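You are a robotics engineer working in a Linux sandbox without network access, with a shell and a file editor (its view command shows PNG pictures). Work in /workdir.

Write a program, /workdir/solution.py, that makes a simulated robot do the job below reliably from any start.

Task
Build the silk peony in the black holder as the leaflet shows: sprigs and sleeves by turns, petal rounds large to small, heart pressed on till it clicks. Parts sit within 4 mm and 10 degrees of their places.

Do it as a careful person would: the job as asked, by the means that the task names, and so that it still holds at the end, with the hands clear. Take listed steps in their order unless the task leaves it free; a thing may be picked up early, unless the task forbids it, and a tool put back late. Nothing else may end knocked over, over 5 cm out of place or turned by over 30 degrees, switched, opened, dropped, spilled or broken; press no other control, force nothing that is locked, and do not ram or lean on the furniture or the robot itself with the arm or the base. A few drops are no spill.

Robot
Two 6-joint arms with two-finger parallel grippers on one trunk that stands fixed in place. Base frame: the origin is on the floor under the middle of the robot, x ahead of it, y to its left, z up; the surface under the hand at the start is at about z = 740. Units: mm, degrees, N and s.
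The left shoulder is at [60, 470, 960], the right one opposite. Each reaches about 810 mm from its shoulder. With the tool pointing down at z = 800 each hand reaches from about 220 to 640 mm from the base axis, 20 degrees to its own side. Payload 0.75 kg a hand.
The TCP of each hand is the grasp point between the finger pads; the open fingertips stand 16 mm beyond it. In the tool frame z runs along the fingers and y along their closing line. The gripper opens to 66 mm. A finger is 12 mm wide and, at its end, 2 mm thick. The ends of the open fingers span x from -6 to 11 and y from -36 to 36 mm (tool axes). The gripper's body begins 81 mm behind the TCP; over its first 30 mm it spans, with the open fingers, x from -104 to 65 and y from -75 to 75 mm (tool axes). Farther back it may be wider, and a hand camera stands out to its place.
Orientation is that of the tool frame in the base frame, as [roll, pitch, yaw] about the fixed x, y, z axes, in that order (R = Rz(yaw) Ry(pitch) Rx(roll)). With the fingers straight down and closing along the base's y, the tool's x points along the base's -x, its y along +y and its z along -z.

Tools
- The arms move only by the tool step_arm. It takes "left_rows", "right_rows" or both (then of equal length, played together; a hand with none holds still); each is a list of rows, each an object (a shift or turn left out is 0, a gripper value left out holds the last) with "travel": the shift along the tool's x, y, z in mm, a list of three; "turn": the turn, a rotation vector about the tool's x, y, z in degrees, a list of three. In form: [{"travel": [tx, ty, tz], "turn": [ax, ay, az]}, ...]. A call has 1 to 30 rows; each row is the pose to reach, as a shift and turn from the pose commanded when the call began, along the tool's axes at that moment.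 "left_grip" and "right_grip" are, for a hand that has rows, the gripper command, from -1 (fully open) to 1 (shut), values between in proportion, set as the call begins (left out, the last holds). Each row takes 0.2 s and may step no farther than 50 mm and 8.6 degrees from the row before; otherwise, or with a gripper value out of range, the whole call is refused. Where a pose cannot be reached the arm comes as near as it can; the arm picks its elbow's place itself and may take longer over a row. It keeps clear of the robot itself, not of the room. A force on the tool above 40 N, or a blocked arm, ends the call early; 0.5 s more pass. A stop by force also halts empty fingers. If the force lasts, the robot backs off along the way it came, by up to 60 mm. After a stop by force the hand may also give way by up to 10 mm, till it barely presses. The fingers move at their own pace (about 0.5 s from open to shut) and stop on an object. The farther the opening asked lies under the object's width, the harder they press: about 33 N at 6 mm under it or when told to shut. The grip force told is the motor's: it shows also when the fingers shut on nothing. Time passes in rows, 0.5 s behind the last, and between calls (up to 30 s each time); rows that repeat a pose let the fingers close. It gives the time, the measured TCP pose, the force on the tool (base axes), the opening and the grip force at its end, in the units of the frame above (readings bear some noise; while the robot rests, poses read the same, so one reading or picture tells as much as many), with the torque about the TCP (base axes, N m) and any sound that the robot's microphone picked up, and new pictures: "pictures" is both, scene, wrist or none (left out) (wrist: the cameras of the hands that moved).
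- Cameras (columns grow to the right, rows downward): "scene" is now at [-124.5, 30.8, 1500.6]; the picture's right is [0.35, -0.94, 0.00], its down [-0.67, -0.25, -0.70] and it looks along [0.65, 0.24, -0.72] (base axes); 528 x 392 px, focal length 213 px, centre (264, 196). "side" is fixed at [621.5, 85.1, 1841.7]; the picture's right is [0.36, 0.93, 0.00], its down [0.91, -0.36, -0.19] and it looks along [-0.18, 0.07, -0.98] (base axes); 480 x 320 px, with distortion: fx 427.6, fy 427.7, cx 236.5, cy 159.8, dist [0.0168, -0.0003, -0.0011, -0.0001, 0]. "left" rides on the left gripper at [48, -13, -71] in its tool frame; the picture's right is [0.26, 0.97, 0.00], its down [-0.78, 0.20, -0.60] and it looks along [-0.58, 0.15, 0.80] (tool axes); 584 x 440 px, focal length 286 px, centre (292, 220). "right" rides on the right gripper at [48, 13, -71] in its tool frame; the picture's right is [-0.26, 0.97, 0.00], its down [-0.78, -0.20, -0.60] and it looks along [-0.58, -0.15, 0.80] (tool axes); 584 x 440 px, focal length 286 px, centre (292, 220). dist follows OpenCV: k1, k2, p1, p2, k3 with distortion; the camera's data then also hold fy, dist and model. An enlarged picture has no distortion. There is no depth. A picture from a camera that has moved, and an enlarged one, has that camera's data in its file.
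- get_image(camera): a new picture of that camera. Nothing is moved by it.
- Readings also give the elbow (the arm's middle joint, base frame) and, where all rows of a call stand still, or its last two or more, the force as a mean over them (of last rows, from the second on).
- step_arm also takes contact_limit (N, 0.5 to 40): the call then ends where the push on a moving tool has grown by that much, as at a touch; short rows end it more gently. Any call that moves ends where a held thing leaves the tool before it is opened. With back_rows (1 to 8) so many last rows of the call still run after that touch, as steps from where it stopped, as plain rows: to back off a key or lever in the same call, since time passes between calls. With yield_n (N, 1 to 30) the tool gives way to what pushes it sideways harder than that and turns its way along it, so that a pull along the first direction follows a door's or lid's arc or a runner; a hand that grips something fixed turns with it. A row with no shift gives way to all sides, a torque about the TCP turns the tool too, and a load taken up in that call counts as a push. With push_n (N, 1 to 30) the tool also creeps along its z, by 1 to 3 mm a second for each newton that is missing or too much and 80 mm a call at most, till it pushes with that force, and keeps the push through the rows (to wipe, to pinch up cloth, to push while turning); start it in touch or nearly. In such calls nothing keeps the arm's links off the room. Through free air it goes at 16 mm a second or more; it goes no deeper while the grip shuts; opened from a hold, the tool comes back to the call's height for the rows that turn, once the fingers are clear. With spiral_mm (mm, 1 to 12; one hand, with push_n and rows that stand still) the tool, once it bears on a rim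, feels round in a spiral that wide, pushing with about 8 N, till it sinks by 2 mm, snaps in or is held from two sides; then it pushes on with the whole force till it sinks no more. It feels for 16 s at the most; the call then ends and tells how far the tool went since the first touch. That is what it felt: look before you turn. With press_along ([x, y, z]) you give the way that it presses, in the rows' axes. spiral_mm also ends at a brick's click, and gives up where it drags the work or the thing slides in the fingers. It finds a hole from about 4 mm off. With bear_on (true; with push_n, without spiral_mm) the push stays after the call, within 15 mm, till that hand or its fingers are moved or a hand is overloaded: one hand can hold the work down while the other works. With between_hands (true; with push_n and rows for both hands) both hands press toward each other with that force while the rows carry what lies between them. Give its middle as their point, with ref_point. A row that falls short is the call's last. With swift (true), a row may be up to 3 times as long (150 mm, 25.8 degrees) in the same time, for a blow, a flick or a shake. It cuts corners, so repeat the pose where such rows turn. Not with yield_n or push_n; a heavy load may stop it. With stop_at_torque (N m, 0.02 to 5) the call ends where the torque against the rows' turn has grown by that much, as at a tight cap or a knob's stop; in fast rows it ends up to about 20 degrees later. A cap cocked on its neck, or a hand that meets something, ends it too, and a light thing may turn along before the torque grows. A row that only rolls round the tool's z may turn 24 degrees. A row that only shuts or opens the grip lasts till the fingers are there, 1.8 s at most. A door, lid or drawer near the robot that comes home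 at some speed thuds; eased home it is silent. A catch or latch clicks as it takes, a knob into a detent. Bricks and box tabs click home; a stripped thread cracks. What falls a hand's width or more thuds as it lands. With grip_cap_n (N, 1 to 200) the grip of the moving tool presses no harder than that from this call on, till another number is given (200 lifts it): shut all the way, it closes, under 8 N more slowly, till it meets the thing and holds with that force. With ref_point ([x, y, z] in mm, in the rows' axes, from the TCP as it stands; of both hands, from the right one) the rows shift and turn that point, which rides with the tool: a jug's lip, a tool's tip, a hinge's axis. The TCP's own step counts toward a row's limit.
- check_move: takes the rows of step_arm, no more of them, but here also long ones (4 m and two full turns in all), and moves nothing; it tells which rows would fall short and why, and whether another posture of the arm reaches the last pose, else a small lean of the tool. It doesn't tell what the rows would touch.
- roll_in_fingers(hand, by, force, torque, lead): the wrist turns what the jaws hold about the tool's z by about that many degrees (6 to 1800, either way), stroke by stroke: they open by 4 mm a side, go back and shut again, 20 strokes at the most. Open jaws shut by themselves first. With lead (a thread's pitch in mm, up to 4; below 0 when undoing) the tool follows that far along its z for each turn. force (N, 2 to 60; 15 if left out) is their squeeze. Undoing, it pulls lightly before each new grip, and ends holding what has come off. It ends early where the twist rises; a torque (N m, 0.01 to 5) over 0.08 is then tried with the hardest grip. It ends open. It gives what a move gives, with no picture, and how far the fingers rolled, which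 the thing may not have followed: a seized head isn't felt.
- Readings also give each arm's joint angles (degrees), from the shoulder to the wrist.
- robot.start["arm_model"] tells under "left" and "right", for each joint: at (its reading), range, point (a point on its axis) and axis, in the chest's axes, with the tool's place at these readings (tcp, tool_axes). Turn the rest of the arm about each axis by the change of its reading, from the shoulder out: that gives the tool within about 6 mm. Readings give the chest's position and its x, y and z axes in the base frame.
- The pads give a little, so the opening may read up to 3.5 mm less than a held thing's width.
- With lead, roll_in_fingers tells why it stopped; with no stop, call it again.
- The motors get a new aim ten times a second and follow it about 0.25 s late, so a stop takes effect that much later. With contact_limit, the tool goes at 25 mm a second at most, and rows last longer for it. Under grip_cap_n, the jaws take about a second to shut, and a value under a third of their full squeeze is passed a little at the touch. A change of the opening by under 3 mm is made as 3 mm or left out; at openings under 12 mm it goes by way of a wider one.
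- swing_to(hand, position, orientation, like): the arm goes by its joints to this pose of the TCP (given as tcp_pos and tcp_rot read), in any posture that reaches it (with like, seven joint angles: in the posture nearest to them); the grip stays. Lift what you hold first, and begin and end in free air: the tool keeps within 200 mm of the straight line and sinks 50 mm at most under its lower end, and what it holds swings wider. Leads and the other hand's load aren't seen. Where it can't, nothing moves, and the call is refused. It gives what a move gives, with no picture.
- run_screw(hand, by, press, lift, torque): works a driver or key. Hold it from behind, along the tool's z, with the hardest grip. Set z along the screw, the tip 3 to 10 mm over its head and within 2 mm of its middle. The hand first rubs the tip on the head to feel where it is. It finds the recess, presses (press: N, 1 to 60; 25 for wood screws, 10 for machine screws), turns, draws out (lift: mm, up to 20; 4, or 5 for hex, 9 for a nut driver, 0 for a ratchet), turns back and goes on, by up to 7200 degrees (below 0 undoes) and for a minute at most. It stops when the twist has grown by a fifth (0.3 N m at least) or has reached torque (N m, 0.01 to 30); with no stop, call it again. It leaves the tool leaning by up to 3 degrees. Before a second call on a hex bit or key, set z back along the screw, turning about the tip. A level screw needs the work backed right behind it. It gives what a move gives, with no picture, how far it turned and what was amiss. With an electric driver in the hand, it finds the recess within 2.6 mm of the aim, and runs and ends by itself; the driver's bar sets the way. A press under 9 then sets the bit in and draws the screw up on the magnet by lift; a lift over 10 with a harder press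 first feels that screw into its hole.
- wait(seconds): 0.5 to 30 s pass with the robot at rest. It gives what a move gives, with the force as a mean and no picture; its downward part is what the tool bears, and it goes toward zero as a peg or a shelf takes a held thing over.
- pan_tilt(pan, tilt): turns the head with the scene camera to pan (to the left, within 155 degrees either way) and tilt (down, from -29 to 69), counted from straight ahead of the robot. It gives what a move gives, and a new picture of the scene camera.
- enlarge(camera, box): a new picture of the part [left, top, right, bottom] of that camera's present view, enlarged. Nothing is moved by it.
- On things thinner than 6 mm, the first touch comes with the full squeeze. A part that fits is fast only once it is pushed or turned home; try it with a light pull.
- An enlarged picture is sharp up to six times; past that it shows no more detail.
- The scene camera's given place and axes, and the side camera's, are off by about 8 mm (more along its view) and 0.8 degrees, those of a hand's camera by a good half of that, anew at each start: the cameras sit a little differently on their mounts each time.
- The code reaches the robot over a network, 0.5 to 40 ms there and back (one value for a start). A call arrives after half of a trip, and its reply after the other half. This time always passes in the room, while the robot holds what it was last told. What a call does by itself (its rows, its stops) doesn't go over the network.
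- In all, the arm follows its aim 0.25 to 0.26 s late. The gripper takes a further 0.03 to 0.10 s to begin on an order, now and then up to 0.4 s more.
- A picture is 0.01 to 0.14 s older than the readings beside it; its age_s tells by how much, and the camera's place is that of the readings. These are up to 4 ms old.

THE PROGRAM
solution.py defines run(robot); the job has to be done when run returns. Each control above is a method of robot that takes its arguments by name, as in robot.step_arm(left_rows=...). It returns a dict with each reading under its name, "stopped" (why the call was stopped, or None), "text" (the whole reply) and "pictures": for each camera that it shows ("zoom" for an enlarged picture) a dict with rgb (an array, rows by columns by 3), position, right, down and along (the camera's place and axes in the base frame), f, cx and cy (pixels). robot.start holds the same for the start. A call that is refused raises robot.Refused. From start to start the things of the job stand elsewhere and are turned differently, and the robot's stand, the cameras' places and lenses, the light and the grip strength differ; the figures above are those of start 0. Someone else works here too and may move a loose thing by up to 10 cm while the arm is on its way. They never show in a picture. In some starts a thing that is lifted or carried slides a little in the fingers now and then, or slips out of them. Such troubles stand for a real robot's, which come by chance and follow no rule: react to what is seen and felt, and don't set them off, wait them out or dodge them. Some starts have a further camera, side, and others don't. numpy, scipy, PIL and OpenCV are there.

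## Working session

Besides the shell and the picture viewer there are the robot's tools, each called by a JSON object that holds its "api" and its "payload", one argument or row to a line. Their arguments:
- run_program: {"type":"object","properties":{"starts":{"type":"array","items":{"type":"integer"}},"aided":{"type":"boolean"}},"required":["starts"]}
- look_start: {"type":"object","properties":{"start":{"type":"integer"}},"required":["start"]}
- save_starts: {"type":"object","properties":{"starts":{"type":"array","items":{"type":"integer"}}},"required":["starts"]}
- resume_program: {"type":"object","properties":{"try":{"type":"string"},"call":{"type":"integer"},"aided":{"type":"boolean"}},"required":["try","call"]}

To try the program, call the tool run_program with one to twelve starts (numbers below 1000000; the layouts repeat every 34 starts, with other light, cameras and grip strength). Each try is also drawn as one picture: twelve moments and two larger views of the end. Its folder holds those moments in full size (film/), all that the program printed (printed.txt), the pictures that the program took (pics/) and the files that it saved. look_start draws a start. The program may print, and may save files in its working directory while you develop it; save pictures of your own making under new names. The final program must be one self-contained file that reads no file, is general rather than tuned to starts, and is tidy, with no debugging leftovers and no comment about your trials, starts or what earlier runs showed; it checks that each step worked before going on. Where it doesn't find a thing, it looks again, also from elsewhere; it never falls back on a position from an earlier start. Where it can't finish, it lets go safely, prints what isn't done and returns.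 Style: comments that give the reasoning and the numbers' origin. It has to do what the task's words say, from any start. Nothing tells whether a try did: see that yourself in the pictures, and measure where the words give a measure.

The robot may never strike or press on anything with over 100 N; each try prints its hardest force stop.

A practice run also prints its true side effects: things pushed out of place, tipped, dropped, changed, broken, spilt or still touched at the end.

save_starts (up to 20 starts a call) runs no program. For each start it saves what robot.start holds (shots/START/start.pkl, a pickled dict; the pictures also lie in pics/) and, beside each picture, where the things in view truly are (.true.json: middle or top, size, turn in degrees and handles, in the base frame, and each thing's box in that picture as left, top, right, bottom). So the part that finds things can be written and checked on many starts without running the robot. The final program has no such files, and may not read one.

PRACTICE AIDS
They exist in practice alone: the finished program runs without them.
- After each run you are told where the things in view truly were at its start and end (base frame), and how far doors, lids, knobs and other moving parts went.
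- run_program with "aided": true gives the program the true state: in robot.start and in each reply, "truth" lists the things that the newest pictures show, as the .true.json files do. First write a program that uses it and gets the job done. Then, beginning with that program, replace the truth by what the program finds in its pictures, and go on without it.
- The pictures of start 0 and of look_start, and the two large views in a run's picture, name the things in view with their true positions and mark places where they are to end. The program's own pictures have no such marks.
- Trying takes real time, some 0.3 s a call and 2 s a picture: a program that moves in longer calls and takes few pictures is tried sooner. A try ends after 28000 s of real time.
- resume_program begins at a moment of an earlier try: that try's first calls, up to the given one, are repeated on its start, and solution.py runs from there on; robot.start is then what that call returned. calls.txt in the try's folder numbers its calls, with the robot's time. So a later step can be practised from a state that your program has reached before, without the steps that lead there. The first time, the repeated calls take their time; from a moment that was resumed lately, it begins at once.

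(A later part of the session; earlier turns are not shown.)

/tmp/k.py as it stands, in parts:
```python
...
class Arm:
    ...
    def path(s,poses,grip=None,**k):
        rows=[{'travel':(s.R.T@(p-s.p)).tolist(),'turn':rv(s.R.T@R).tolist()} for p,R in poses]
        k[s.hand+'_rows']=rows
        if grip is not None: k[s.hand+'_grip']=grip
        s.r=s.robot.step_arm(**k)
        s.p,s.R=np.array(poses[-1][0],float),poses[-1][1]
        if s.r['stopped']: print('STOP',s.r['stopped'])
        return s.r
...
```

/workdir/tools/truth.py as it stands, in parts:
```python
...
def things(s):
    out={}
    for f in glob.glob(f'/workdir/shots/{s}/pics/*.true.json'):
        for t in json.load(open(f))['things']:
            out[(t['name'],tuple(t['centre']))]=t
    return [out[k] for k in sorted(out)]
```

View /workdir/view/a.png

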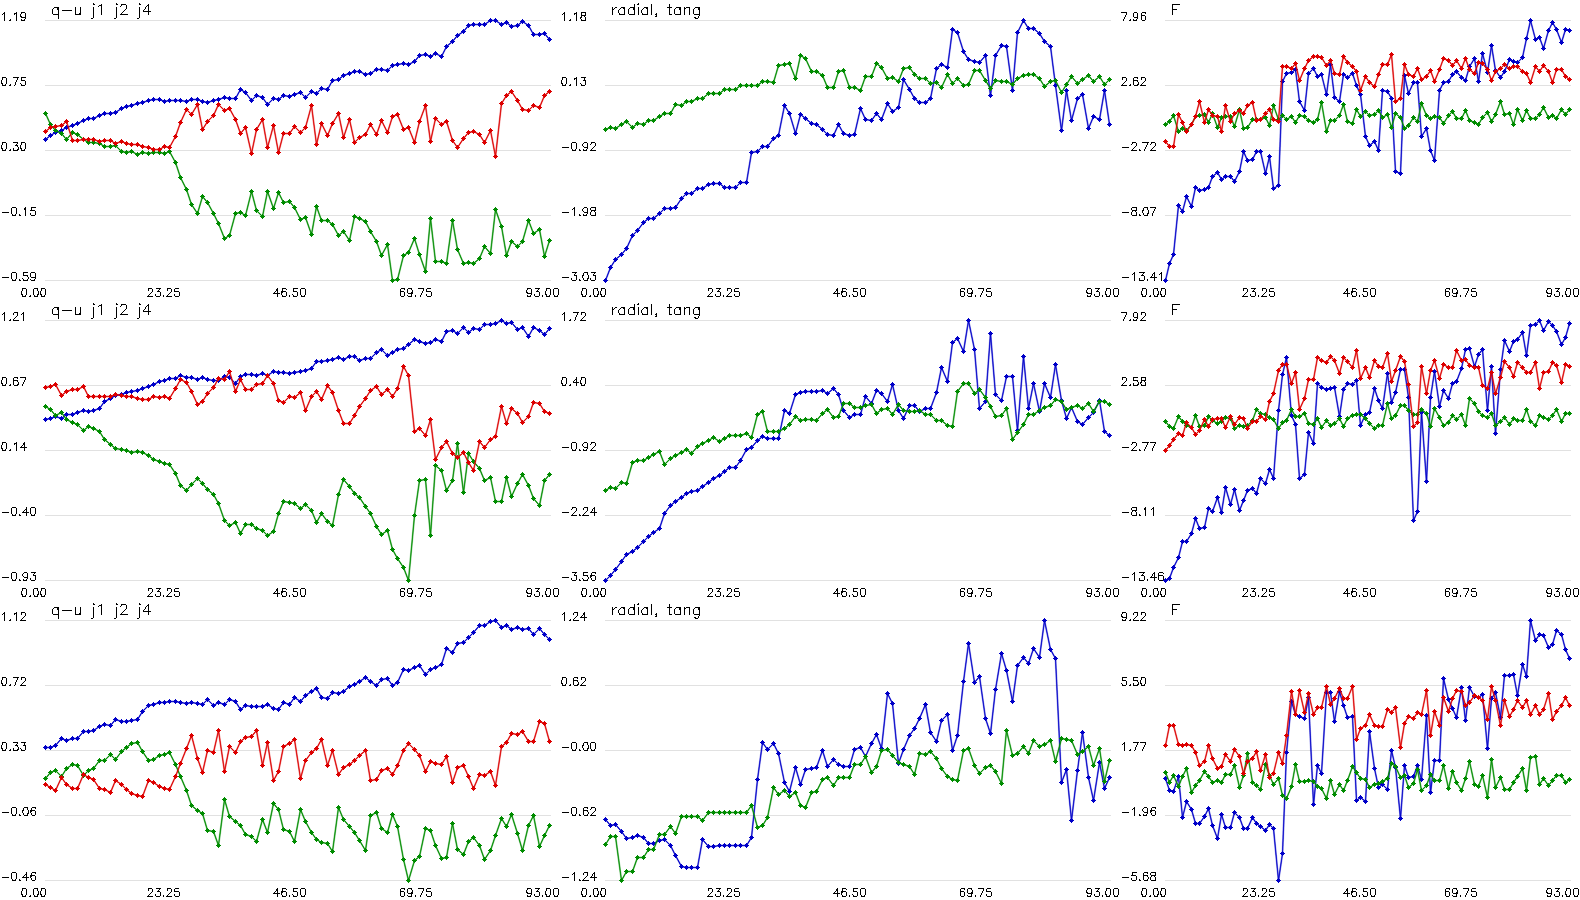

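```bash
cd /workdir; ls; ls dev tools runs; cat dev/lib0.py dev/kin.py
```

```text
dev
pics
runs
shots
solution.py
start0
tools
view
dev:
calfit.py
calfit2.py
e1.py
e2.py
e3.py
e4.py
e5.py
e6.py
e7.py
kin.py
lib0.py
lib1.py
lib2.py

runs:
002_start1
004_start0
005_start0
006_start0
007_start0
008_start0
008_start1
009_start0
010_start1
011_start1
012_start0
012_start1
012_start2

tools:
mont.py
plot.py
truth.py
import numpy as np, json, cv2, pickle
from scipy.spatial.transform import Rotation as Rot
np.set_printoptions(precision=2, suppress=True, linewidth=200)
def rot(rpy): return Rot.from_euler('xyz', rpy, degrees=True).as_matrix()
def rpy(R): return Rot.from_matrix(R).as_euler('xyz', degrees=True)
def rv(R): return Rot.from_matrix(R).as_rotvec(degrees=True)
def ex(v): return Rot.from_rotvec(np.asarray(v,float), degrees=True).as_matrix()
SH={'left':np.array([60.,470,960]),'right':np.array([60.,-470,960])}
def down(yaw=0,tilt=0,roll=0):
    "fingers down, leaning outward along azimuth yaw by tilt; camera toward the robot when roll=0"
    return ex([0,0,yaw])@ex([0,-tilt,0])@rot([180,0,180])@ex([0,0,roll])
def azim(hand,p): return np.degrees(np.arctan2(p[1]-SH[hand][1],p[0]-SH[hand][0]))
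class Arm:
    def __init__(s,robot,hand):
        s.robot,s.hand=robot,hand; s.r=robot.start
        s.p,s.R=s.meas()
    def meas(s): return np.array(s.r[s.hand+'_tcp_pos']),rot(s.r[s.hand+'_tcp_rot'])
    def q(s): return np.array(s.r[s.hand+'_joint angles'])[[0,1,3,4,5,6]]
    def F(s): return np.array(s.r[s.hand+'_wrist_force'])
    def swing(s,p,R,**k):
        s.r=s.robot.swing_to(hand=s.hand,position=[float(v) for v in p],orientation=[float(v) for v in rpy(R)],**k)
        s.p,s.R=np.array(p,float),R
        return s.r
    def path(s,poses,grip=None,**k):
        rows=[{'travel':(s.R.T@(p-s.p)).tolist(),'turn':rv(s.R.T@R).tolist()} for p,R in poses]
        k[s.hand+'_rows']=rows
        if grip is not None: k[s.hand+'_grip']=grip
        s.r=s.robot.step_arm(**k)
        s.p,s.R=np.array(poses[-1][0],float),poses[-1][1]
        if s.r['stopped']: print('STOP',s.r['stopped'])
        return s.r
    def go(s,p=None,R=None,step=35,hold=1,**k):
        p=s.p if p is None else np.array(p,float); R=s.R if R is None else R
        w=rv(s.R.T@R); n=int(max(1,np.ceil(np.linalg.norm(p-s.p)/step),np.ceil(np.linalg.norm(w)/8)))
        poses=[(s.p+(p-s.p)*i/n,s.R@ex(w*i/n)) for i in range(1,n+1)]+[(p,R)]*hold
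        while poses:
            s.path(poses[:30],**k); poses=poses[30:]
        return s.r
    def show(s,tag=''):
        p,R=s.meas(); print(tag,'t',s.r['time'],'cmd',s.p,'err',p-s.p,'rot',rv(R@s.R.T),'q',s.q(),'F',s.F(),'w',s.r[s.hand+'_gripper_width'])
def proj(c,P):
    d=np.asarray(P,float)-c['position']
    z=d@c['along']
    return np.stack([c['cx']+c['f']*(d@c['right'])/z,c['cy']+c['f']*(d@c['down'])/z],-1)
def zoom_at(robot,cam,P,w):
    c=robot.get_image(camera=cam)['pictures'][cam]
    u,v=proj(c,P); H,W=c['rgb'].shape[:2]; h=w*H/W
    u=np.clip(u,w/2,W-w/2); v=np.clip(v,h/2,H-h/2)
    return robot.enlarge(camera=cam,box=[int(u-w/2),int(v-h/2),int(u+w/2),int(v+h/2)])['pictures']['zoom']
SIGN={'left':-1.,'right':1.}
def Rx(a):
    c,s=np.cos(np.radians(a)),np.sin(np.radians(a)); return np.array([[1,0,0],[0,c,-s],[0,s,c]])
def Ry(a):
    c,s=np.cos(np.radians(a)),np.sin(np.radians(a)); return np.array([[c,0,s],[0,1,0],[-s,0,c]])
def Rz(a):
    c,s=np.cos(np.radians(a)),np.sin(np.radians(a)); return np.array([[c,-s,0],[s,c,0],[0,0,1]])
FL=np.array([[0,0,1.],[0,1,0],[-1,0,0]])
def fk(hand,q,full=False):
    s=SIGN[hand]
    R1=Rz(s*q[0]); R2=R1@Ry(q[1]); el=SH[hand]+R2@[60,0,300.]
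    R3=R2@Ry(q[2]-90); wr=el+R3@[300.,0,0]
    R4=R3@Rx(s*q[3]); R5=R4@Ry(q[4]); R6=R5@Rx(s*q[5])
    p=wr+R6@[200.,0,0]
    if full:
        ax=np.array([[0,0,s],R1[:,1],R1[:,1],s*R3[:,0],R4[:,1],s*R5[:,0]])
        return p,R6@FL,ax,np.array([SH[hand],SH[hand],el,wr,wr,wr])
    return p,R6@FL
LO=np.array([-175,-104,2,-175,-105,-175.]); HI=np.array([175,70,178,175,126,175.])
def ik(hand,p,R,near=None):
    s=SIGN[hand]; w=p-200*R[:,2]-SH[hand]
    az=np.degrees(np.arctan2(w[1],w[0])); r=np.hypot(w[0],w[1]); d=np.hypot(r,w[2]); a=np.hypot(60,300)
    c=(d*d-a*a-300**2)/(2*a*300)
    if abs(c)>1: return None
    bend=np.degrees(np.arccos(c)); off=np.degrees(np.arctan2(60,300))
    up=np.degrees(np.arctan2(r,w[2]))-np.degrees(np.arctan2(300*np.sin(np.radians(bend)),a+300*c))
    q2=up-off; q3=bend+off
    M=(Rz(az)@Ry(q2+q3-90)).T@R@FL.T
    b=np.degrees(np.arccos(np.clip(M[0,0],-1,1)))
    a4=np.degrees(np.arctan2(M[1,0],-M[2,0])); a6=np.degrees(np.arctan2(M[0,1],M[0,2]))
    wrap=lambda x:(x+180)%360-180
    sols=[np.array([s*az,q2,q3,s*a4,b,s*a6]),np.array([s*az,q2,q3,wrap(s*a4+180),-b,wrap(s*a6+180)])]
    if near is None: return sols[0]
    return min(sols,key=lambda q:np.abs(q-near).sum())
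```

```bash
cd /workdir; cat dev/lib1.py dev/lib2.py; cat dev/e7.py; cat tools/truth.py tools/mont.py
```

```text
class Arm2(Arm):
    def __init__(s,robot,hand):
        Arm.__init__(s,robot,hand); s.u=s.q()
    def swing(s,p,R,**k):
        Arm.swing(s,p,R,**k); s.u=ik(s.hand,s.p,s.R,s.q()); return s.r
    def play(s,qs,**k):
        qs=list(qs)
        while qs:
            s.path([fk(s.hand,q) for q in qs[:30]],**k); s.u=np.array(qs[:30][-1]); qs=qs[30:]
            extra=[l for l in s.r['text'].split('\n') if not l.startswith(('time','left_','right_','chest','head','left joints','right joints'))]
            if extra: print('TEXT',extra)
        return s.r
    def goq(s,q,step=40,hold=1,**k):
        q=np.array(q,float)
        P=[fk(s.hand,s.u+(q-s.u)*t) for t in np.linspace(0,1,11)]
        n=max(max(np.linalg.norm(a[0]-b[0])/step,np.linalg.norm(rv(a[1].T@b[1]))/7.5) for a,b in zip(P,P[1:]))*10
        n=int(max(1,np.ceil(n)))
        return s.play([s.u+(q-s.u)*i/n for i in range(1,n+1)]+[q]*hold,**k)
    def ok(s,p,R):
        q=ik(s.hand,np.array(p,float),R,s.u)
        return q if q is not None and (q>LO+1).all() and (q<HI-1).all() and q[2]>14 else None
    def goj(s,p,R,**k):
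        q=s.ok(p,R); assert q is not None,(p,R)
        return s.goq(q,**k)
    def line(s,p,R=None,step=30,hold=1,**k):
        p=np.array(p,float); R=s.R if R is None else R
        w=rv(s.R.T@R); n=int(max(1,np.ceil(np.linalg.norm(p-s.p)/step),np.ceil(np.linalg.norm(w)/7)))
        qs=[s.ok(s.p+(p-s.p)*i/n,s.R@ex(w*i/n)) for i in range(1,n+1)]
        assert all(q is not None for q in qs)
        return s.play(qs+[qs[-1]]*hold,**k)
def strip(r):
    return {k:v for k,v in r.items() if k not in('text',)}
def gravity(hand,q):
    p,R,ax,pt=fk(hand,q,True); el,wr=pt[2],pt[3]
    ms=[((SH[hand]+el)/2,.8,1),((el+wr)/2,.8,2),(wr+R[:,2]*90,.9,5)]
    return np.array([sum(m*9.81e-3*(ax[j][1]*(c-pt[j])[0]-ax[j][0]*(c-pt[j])[1]) for c,m,l in ms if l>=j) for j in range(6)])
def lag(hand,q,way):
    g=gravity(hand,q)
    mid=np.array([0,.17+.15*g[1],.36,.6*g[3],.6*g[4],0]); half=np.array([.13,.57+.068*abs(g[1]),.43,.12,.22,.22])
    return mid-way*half
LOG=[]
def log(*a): 
    LOG.append(' '.join(str(x) for x in a)); open('log.txt','a').write(LOG[-1]+'\n')
class Arm3(Arm2):
    def __init__(s,robot,hand,cal=None):
        Arm2.__init__(s,robot,hand); s.way=np.zeros(6); s.off=np.zeros(6); s.extra=np.zeros((2,6)); s.cal=np.zeros(18) if cal is None else np.array(cal)
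    def qm(s):
        q0=s.q(); p=np.array(s.r[s.hand+'_tcp_pos']); pf,Rf,ax,pt=fk(s.hand,q0,True)
        J=np.radians(np.cross(ax,pf-pt)).T; Jr=ax.T
        e=np.r_[(p-pf)/.05,rv(rot(s.r[s.hand+'_tcp_rot'])@Rf.T)/.03,np.zeros(6)]
        return q0+np.linalg.lstsq(np.r_[J/.05,Jr/.03,np.eye(6)/.08],e,rcond=None)[0]
    def true(s,q=None):
        q=s.qm() if q is None else q
        p,R=fk(s.hand,q+s.cal[:6]); B=ex(s.cal[9:12])
        return SH[s.hand]+B@(p-SH[s.hand])+s.cal[6:9],B@R
    def solve(s,p,R):
        B=ex(s.cal[9:12]); q=ik(s.hand,B.T@(np.asarray(p,float)-s.cal[6:9]-SH[s.hand])+SH[s.hand],B.T@R,s.u)
        if q is None: return None
        q=q-s.cal[:6]
        return q if (q>LO+1).all() and (q<HI-1).all() and q[2]>15 else None
    def follow(s,qs,hold=1,learn=True,**k):
        q0=s.qm(); prev=q0; us=[]; way=s.way.copy(); u=s.u.copy(); run=np.zeros(6)
        for i,q in enumerate(qs):
            d=q-prev; mv=np.abs(d)>.02
            nw=np.where(mv,np.sign(d),way); run=np.where(nw==way,run+np.abs(d),np.abs(d)); turned=(nw!=way).any(); way=nw
            ex_=np.where(way>0,s.extra[0],s.extra[1])
            if i==0 and turned: us.append(np.where(mv,q0-lag(s.hand,q0,way)-s.off-ex_,u))
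            u=np.where(mv,q-lag(s.hand,q,way)-s.off-ex_,u); us.append(u); prev=np.where(mv,q,prev)
        s.play(us+[u]*hold,**k); s.way=way
        q=s.qm()
        if learn:
            e=q-s.u-lag(s.hand,q,way)-s.off-np.where(way>0,s.extra[0],s.extra[1])
            far=run>3
            s.off+=np.where(far,e,0)
            near=(run>0)&~far
            s.extra[0]+=np.where(near&(way>0),e,0)*.7; s.extra[1]+=np.where(near&(way<0),e,0)*.7
        return s.r
    def to(s,p,R=None,step=25,**k):
        p0,R0=s.true(); R=R0 if R is None else R; p=np.asarray(p,float)
        w=rv(R0.T@R); n=int(max(1,np.ceil(np.linalg.norm(p-p0)/step),np.ceil(np.linalg.norm(w)/6)))
        qs=[s.solve(p0+(p-p0)*i/n,R0@ex(w*i/n)) for i in range(1,n+1)]
        assert all(q is not None for q in qs),(p,R)
        return s.follow(qs,**k)
    def toj(s,p,R,**k):
        q=s.solve(p,R); assert q is not None,(p,R); q0=s.qm()
        P=[fk(s.hand,q0+(q-q0)*t) for t in np.linspace(0,1,11)]
        n=int(max(1,np.ceil(10*max(max(np.linalg.norm(a[0]-b[0])/30,np.linalg.norm(rv(a[1].T@b[1]))/6) for a,b in zip(P,P[1:])))))
        return s.follow([q0+(q-q0)*i/n for i in range(1,n+1)],**k)
def run(robot):
    L=Arm3(robot,'left'); Rr=Arm3(robot,'right')
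    Rr.swing([330,-450,1050],down())
    p=np.array([500,130,1010.]); R=down(azim('left',p),25)
    L.swing(p,R); D=[]
    def rec(k): D.append(np.r_[k,ik('left',L.p,L.R,L.u),L.qm(),L.F()])
    for k in range(12): L.path([(p,R)]); rec(0)
    for k in range(12): L.r=robot.wait(seconds=.5); rec(1)
    for k in range(20): p=p+[0,0,-.5]; L.path([(p,R)]); rec(2)
    for k in range(20): p=p+[0,0,-.5]; L.path([(p,R)]*4); rec(3)
    for k in range(10): L.path([(p+[0,0,10],R),(p+[0,0,20],R),(p+[0,0,20],R),(p+[0,0,10],R),(p,R)]); rec(4)
    for k in range(10): L.path([(p+[0,0,10],R),(p+[0,0,20],R)]+[(p+[0,0,z],R) for z in np.linspace(20,0,21)]+[(p,R)]*3); rec(5)
    for k in range(10): L.path([(p+[0,0,10],R),(p+[0,0,20],R)]); L.swing(p,R); rec(6)
    np.save('ramp.npy',np.array(D))
import json, glob
def things(s):
    out={}
    for f in glob.glob(f'/workdir/shots/{s}/pics/*.true.json'):
        for t in json.load(open(f))['things']:
            out[(t['name'],tuple(t['centre']))]=t
    return [out[k] for k in sorted(out)]
import sys, cv2, numpy as np
# usage: mont.py out cols scale files...
out, cols, sc = sys.argv[1], int(sys.argv[2]), float(sys.argv[3])
ims=[]
for f in sys.argv[4:]:
    rot=f.endswith('@')
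    im=cv2.imread(f.rstrip('@'))
    if rot: im=im[::-1,::-1].copy()
    im=cv2.resize(im,None,fx=sc,fy=sc,interpolation=cv2.INTER_AREA if sc<1 else cv2.INTER_CUBIC)
    cv2.putText(im,f.split('/')[-1][:-4],(3,14),0,0.45,(0,255,255),1)
    ims.append(im)
h=max(i.shape[0] for i in ims); w=max(i.shape[1] for i in ims)
rows=(len(ims)+cols-1)//cols
M=np.zeros((rows*h,cols*w,3),np.uint8)
for k,i in enumerate(ims):
    M[k//cols*h:k//cols*h+i.shape[0],k%cols*w:k%cols*w+i.shape[1]]=i
cv2.imwrite(out,M)
```

```bash
cd /workdir; python -c "
import sys; sys.path.insert(0,'tools')
from truth import things
for t in things(1): print(t)
"; ls runs/005_start0/pics runs/007_start0/pics; cat dev/calfit2.py
```

```text
{'name': 'calyx', 'centre': [470.0, -295.0, 746.0], 'size': [32.0, 32.0, 12.0], 'yaw': -174.0, 'tilt': 0, 'foot_top_z': [740.0, 752.0]}
{'name': 'flower stem', 'centre': [344.0, 223.0, 757.0], 'size': [11.0, 11.0, 236.0], 'yaw': 177.0, 'tilt': 90, 'foot_top_z': [751.0, 764.0], 'box': [229, 68, 447, 127]}
{'name': 'leaf sprig', 'centre': [451.0, -192.0, 746.0], 'size': [140.0, 32.0, 12.0], 'yaw': -89.0, 'tilt': 0, 'foot_top_z': [740.0, 752.0], 'box': [0, 130, 15, 149]}
{'name': 'leaf sprig', 'centre': [516.0, -160.0, 746.0], 'size': [140.0, 32.0, 12.0], 'yaw': 98.0, 'tilt': 0, 'foot_top_z': [740.0, 752.0]}
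{'name': 'leaf sprig', 'centre': [621.0, -186.0, 746.0], 'size': [140.0, 32.0, 12.0], 'yaw': -88.0, 'tilt': 0, 'foot_top_z': [740.0, 752.0]}
{'name': 'petal round', 'centre': [445.0, 6.0, 752.0], 'size': [56.0, 53.0, 23.0], 'yaw': -20.0, 'tilt': 0, 'foot_top_z': [740.0, 763.0], 'box': [102, 133, 155, 153]}
{'name': 'petal round', 'centre': [473.0, 309.0, 751.0], 'size': [112.0, 107.0, 23.0], 'yaw': -87.0, 'tilt': 0, 'foot_top_z': [740.0, 763.0], 'box': [336, 173, 421, 243]}
{'name': 'petal round', 'centre': [516.0, 472.0, 754.0], 'size': [98.0, 93.0, 28.0], 'yaw': -66.0, 'tilt': 0, 'foot_top_z': [740.0, 768.0], 'box': [455, 221, 508, 252]}
{'name': 'petal round', 'centre': [527.0, 14.0, 750.0], 'size': [42.0, 40.0, 19.0], 'yaw': 42.0, 'tilt': 0, 'foot_top_z': [740.0, 759.0], 'box': [156, 211, 167, 230]}
{'name': 'petal round', 'centre': [614.0, 268.0, 754.0], 'size': [84.0, 80.0, 29.0], 'yaw': -10.0, 'tilt': 0, 'foot_top_z': [740.0, 769.0], 'box': [295, 259, 350, 300]}
{'name': 'petal round', 'centre': [641.0, -38.0, 753.0], 'size': [70.0, 67.0, 27.0], 'yaw': 52.0, 'tilt': 0, 'foot_top_z': [740.0, 767.0], 'box': [122, 262, 144, 292]}
{'name': 'petal round', 'centre': [704.0, 463.0, 747.0], 'size': [122.0, 116.0, 13.0], 'yaw': -134.0, 'tilt': 0, 'foot_top_z': [740.0, 753.0], 'box': [376, 298, 407, 333]}
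{'name': 'stem holder', 'centre': [510.0, 136.0, 760.0], 'size': [100.0, 100.0, 40.0], 'yaw': -111.0, 'tilt': 0, 'foot_top_z': [740.0, 780.0], 'box': [209, 177, 283, 245]}
{'name': 'stem sleeve', 'centre': [395.0, -293.0, 751.0], 'size': [11.0, 11.0, 22.0], 'yaw': -55.0, 'tilt': 0, 'foot_top_z': [740.0, 762.0]}
{'name': 'stem sleeve', 'centre': [413.0, 84.0, 751.0], 'size': [11.0, 11.0, 22.0], 'yaw': -35.0, 'tilt': 0, 'foot_top_z': [740.0, 762.0], 'box': [200, 130, 214, 147]}
{'name': 'stem sleeve', 'centre': [451.0, -75.0, 751.0], 'size': [11.0, 11.0, 22.0], 'yaw': 2.0, 'tilt': 0, 'foot_top_z': [740.0, 762.0], 'box': [48, 140, 71, 157]}
runs/005_start0/pics:
000_left.json
000_left.png
000_right.json
000_right.png
000_scene.json
000_scene.png
000_side.json
000_side.png
003_left.json
003_left.png
005_left.json
005_left.png
006_zoom.json
006_zoom.png
007_zoom.json
007_zoom.png
008_zoom.json
008_zoom.png
009_zoom.json
009_zoom.png
010_zoom.json
010_zoom.png
011_zoom.json
011_zoom.png
013_left.json
013_left.png
014_zoom.json
014_zoom.png
015_zoom.json
015_zoom.png
016_zoom.json
016_zoom.png
017_zoom.json
017_zoom.png
018_zoom.json
018_zoom.png
019_zoom.json
019_zoom.png
021_left.json
021_left.png
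022_zoom.json
022_zoom.png
023_zoom.json
023_zoom.png
024_zoom.json
024_zoom.png
025_zoom.json
025_zoom.png
026_zoom.json
026_zoom.png
027_zoom.json
027_zoom.png

runs/007_start0/pics:
000_left.json
000_left.png
000_right.json
000_right.png
000_scene.json
000_scene.png
000_side.json
000_side.png
004_zoom.json
004_zoom.png
007_left.json
007_left.png
008_zoom.json
008_zoom.png
013_left.json
013_left.png
014_zoom.json
014_zoom.png
020_left.json
020_left.png
021_zoom.json
021_zoom.png
027_left.json
027_left.png
028_zoom.json
028_zoom.png
034_left.json
034_left.png
035_zoom.json
035_zoom.png
041_left.json
041_left.png
042_zoom.json
042_zoom.png
049_left.json
049_left.png
050_zoom.json
050_zoom.png
056_left.json
056_left.png
057_zoom.json
057_zoom.png
064_left.json
064_left.png
065_zoom.json
065_zoom.png
074_right.json
074_right.png
075_zoom.json
075_zoom.png
081_right.json
081_right.png
082_zoom.json
082_zoom.png
087_right.json
087_right.png
088_zoom.json
088_zoom.png
094_right.json
094_right.png
095_zoom.json
095_zoom.png
096_scene.json
096_scene.png
097_zoom.json
097_zoom.png
098_side.json
098_side.png
099_zoom.json
099_zoom.png
exec(open('/workdir/dev/calfit.py').read().split("if __name__")[0])
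for s in (0,1):
    log,LM,obs=load('008',s)
    for hand in ('left',):
      O=[o for o in obs if log[o[0]][0]==hand]
      I=sorted({o[0] for o in O})
      def campose(r):
          c=r['pictures'][hand]; return c['position'],Rot.from_matrix(np.array([c['right'],c['down'],c['along']]).T).as_matrix()
      M=np.array([np.r_[rot(r[hand+'_tcp_rot']).T@(campose(r)[0]-r[hand+'_tcp_pos']),rv(rot(r[hand+'_tcp_rot']).T@campose(r)[1])] for h,u,r in log if h==hand])
      if s==0: print(np.c_[M[:14]-M.mean(0),np.array([u for h,u,r in log[:14]])])
      m=M.mean(0); tc=m[:3]; Rc=ex(m[3:])
      for src in ('tcp','cam'):
        if src=='tcp': rd={i:(np.array(log[i][2][hand+'_tcp_pos']),rot(log[i][2][hand+'_tcp_rot'])) for i in I}
        else: rd={i:(campose(log[i][2])[0]-campose(log[i][2])[1]@Rc.T@tc,campose(log[i][2])[1]@Rc.T) for i in I}
        Q={i:ik(hand,*rd[i],log[i][1]) for i in I}
        def res(x,mode):
            dq,dt,dr,k,bl,base,dl=x[:6],x[6:9],x[9:12],x[12:18],x[18:24],x[24:30],x[30:].reshape(-1,3)
            cams={}
            for i in I:
                q=Q[i]+dq+k*Q[i]/100*('s' in mode)
                p,R=fk(hand,q)
                if 'B' in mode: p=SH[hand]+ex(base[3:])@(p-SH[hand])+base[:3]; R=ex(base[3:])@R
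                cams[i]=(p+R@(tc+dt),R@ex(dr)@Rc)
            out=[]
            for i,k_,h in O:
                d=cams[i][1].T@(LM[k_]+dl[k_]-cams[i][0]); out.append(285.9*d[:2]/d[2]+[292,220]-h)
            return np.r_[np.ravel(out),x[:30]*.02,dl.ravel()*.5]
        for mode in ('B','Bs'):
            f=least_squares(res,np.zeros(30+LM.size),args=(mode,),loss='soft_l1',f_scale=.5); x=f.x
            e=np.linalg.norm(f.fun[:2*len(O)].reshape(-1,2),axis=1)
            print(f'{src}  {mode:4s} med {np.median(e):.2f} p90 {np.percentile(e,90):.2f} dq',x[:6],'dt',x[6:9],'dr',x[9:12],'k',x[12:18],x[24:30])
```

{"api": "look_start", "payload": {
  "start": 1
}}

```text
time: 0.0
left_tcp_pos: [323.1, 145.3, 1003.6]
left_tcp_rot: [179.5, -0.4, -180.0]
left_wrist_force: [-0.4, -0.7, 0.0]
left_ft_torque: [0.04, 0.04, -0.05]
left_gripper_width: 66.0
left_grip_force: 0.1
left_joint angles: [51.0, 12.4, 0.0, 84.7, 0.0, 83.6, 50.9]
left_elbow: [137.0, 375.0, 1240.1]
right_tcp_pos: [322.2, -145.1, 1001.1]
right_tcp_rot: [-179.6, -0.4, -179.9]
right_wrist_force: [0.0, 0.4, -0.4]
right_ft_torque: [-0.01, 0.05, -0.01]
right_gripper_width: 66.0
right_grip_force: 0.1
right_joint angles: [51.0, 12.3, 0.0, 85.2, 0.1, 83.1, 50.9]
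right_elbow: [137.1, -375.0, 1240.1]
chest position: [-0.2, -0.0, 959.8]
chest axes: [[1.0, 0.0, 0.0], [0.0, 1.0, 0.0], [0.0, 0.0, 1.0]]
head pan, tilt: [8.3, 59.2]
pictures: runs/013_start1/pics/000_scene.png, runs/013_start1/pics/000_right.png, runs/013_start1/pics/000_left.png, runs/013_start1/pics/000_side.png
```

View /workdir/runs/007_start0/pics/004_zoom.png

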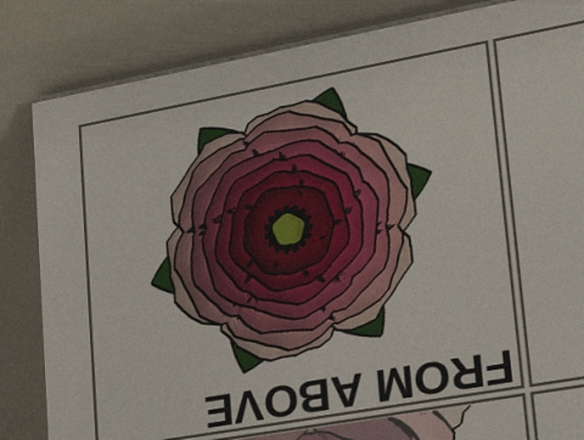

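```bash
cd /workdir; python tools/mont.py view/a.png 2 1.3 runs/007_start0/pics/008_zoom.png@ runs/005_start0/pics/005_left.png@ runs/005_start0/pics/006_zoom.png@ runs/005_start0/pics/007_zoom.png@; python tools/mont.py view/b.png 2 1.5 runs/013_start1/pics/000_scene.png runs/013_start1/pics/000_side.png
```

```text
(no output)
```

View /workdir/view/a.png

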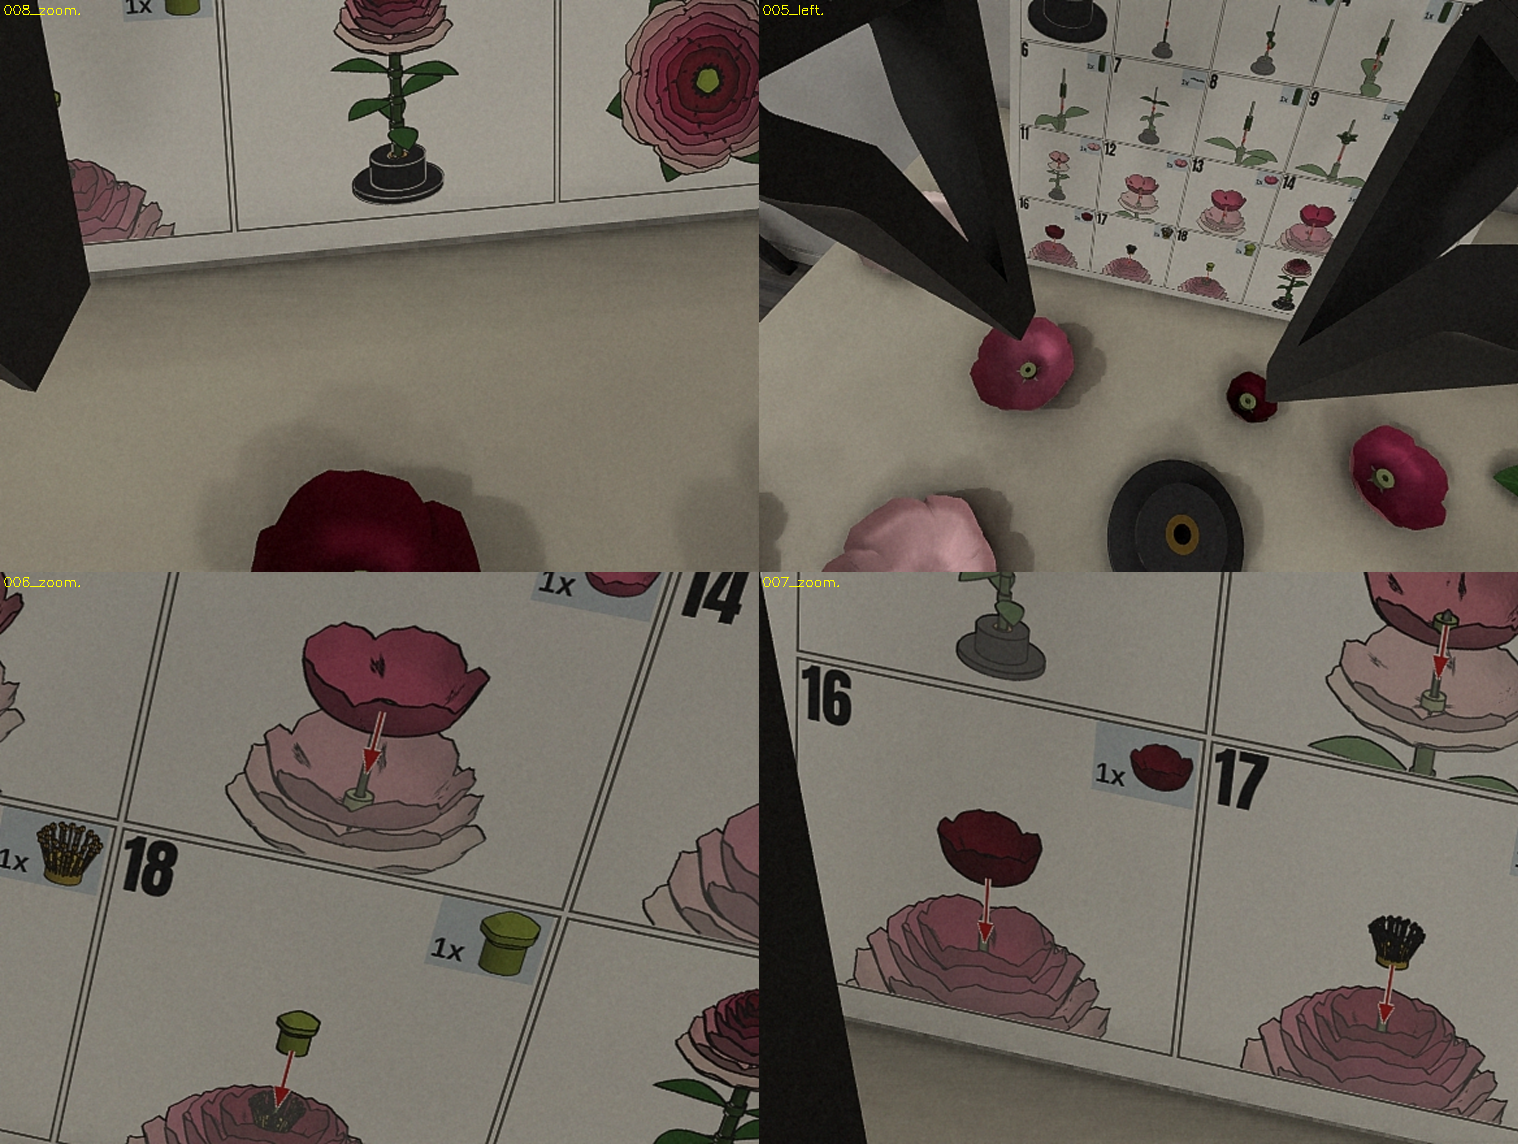

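View /workdir/view/b.png

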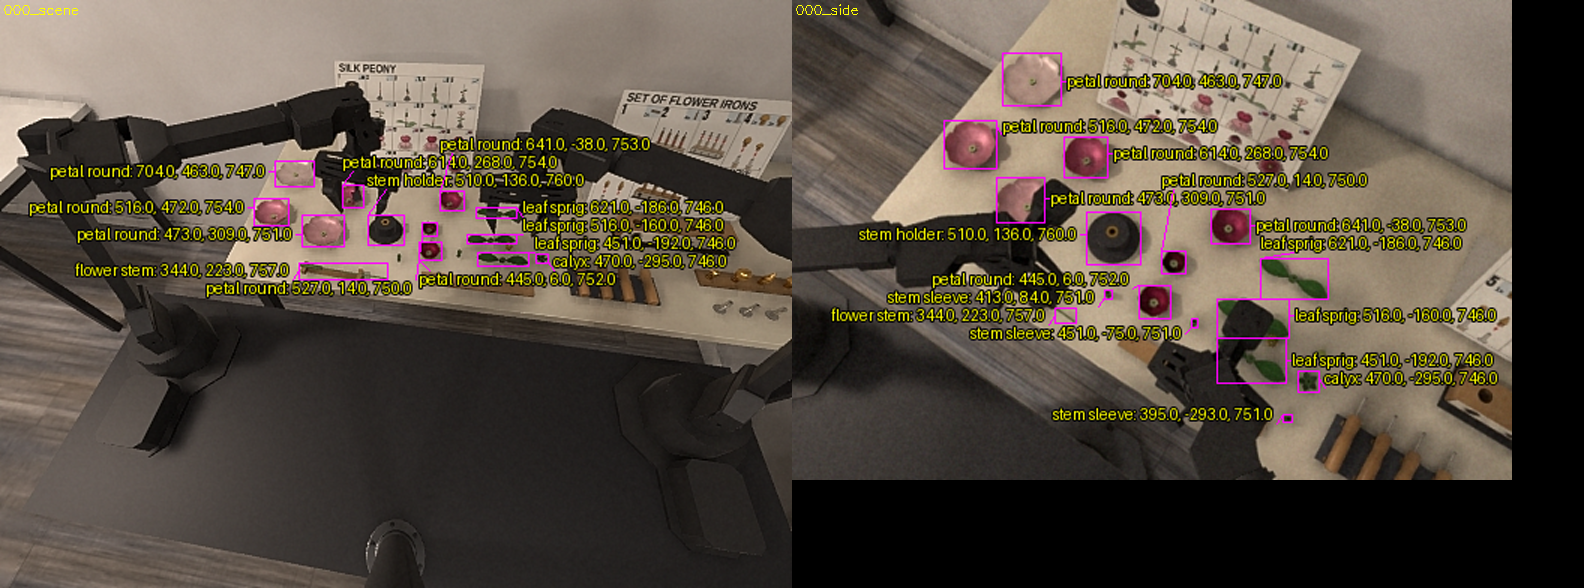

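```bash
cd /workdir; R=runs/007_start0/pics; python tools/mont.py view/a.png 4 0.75 $R/014_zoom.png@ $R/021_zoom.png@ $R/028_zoom.png@ $R/035_zoom.png@ $R/042_zoom.png@ $R/050_zoom.png@ $R/057_zoom.png@ $R/065_zoom.png@ $R/075_zoom.png@ $R/082_zoom.png@ $R/088_zoom.png@ $R/095_zoom.png@
```

```text
(no output)
```

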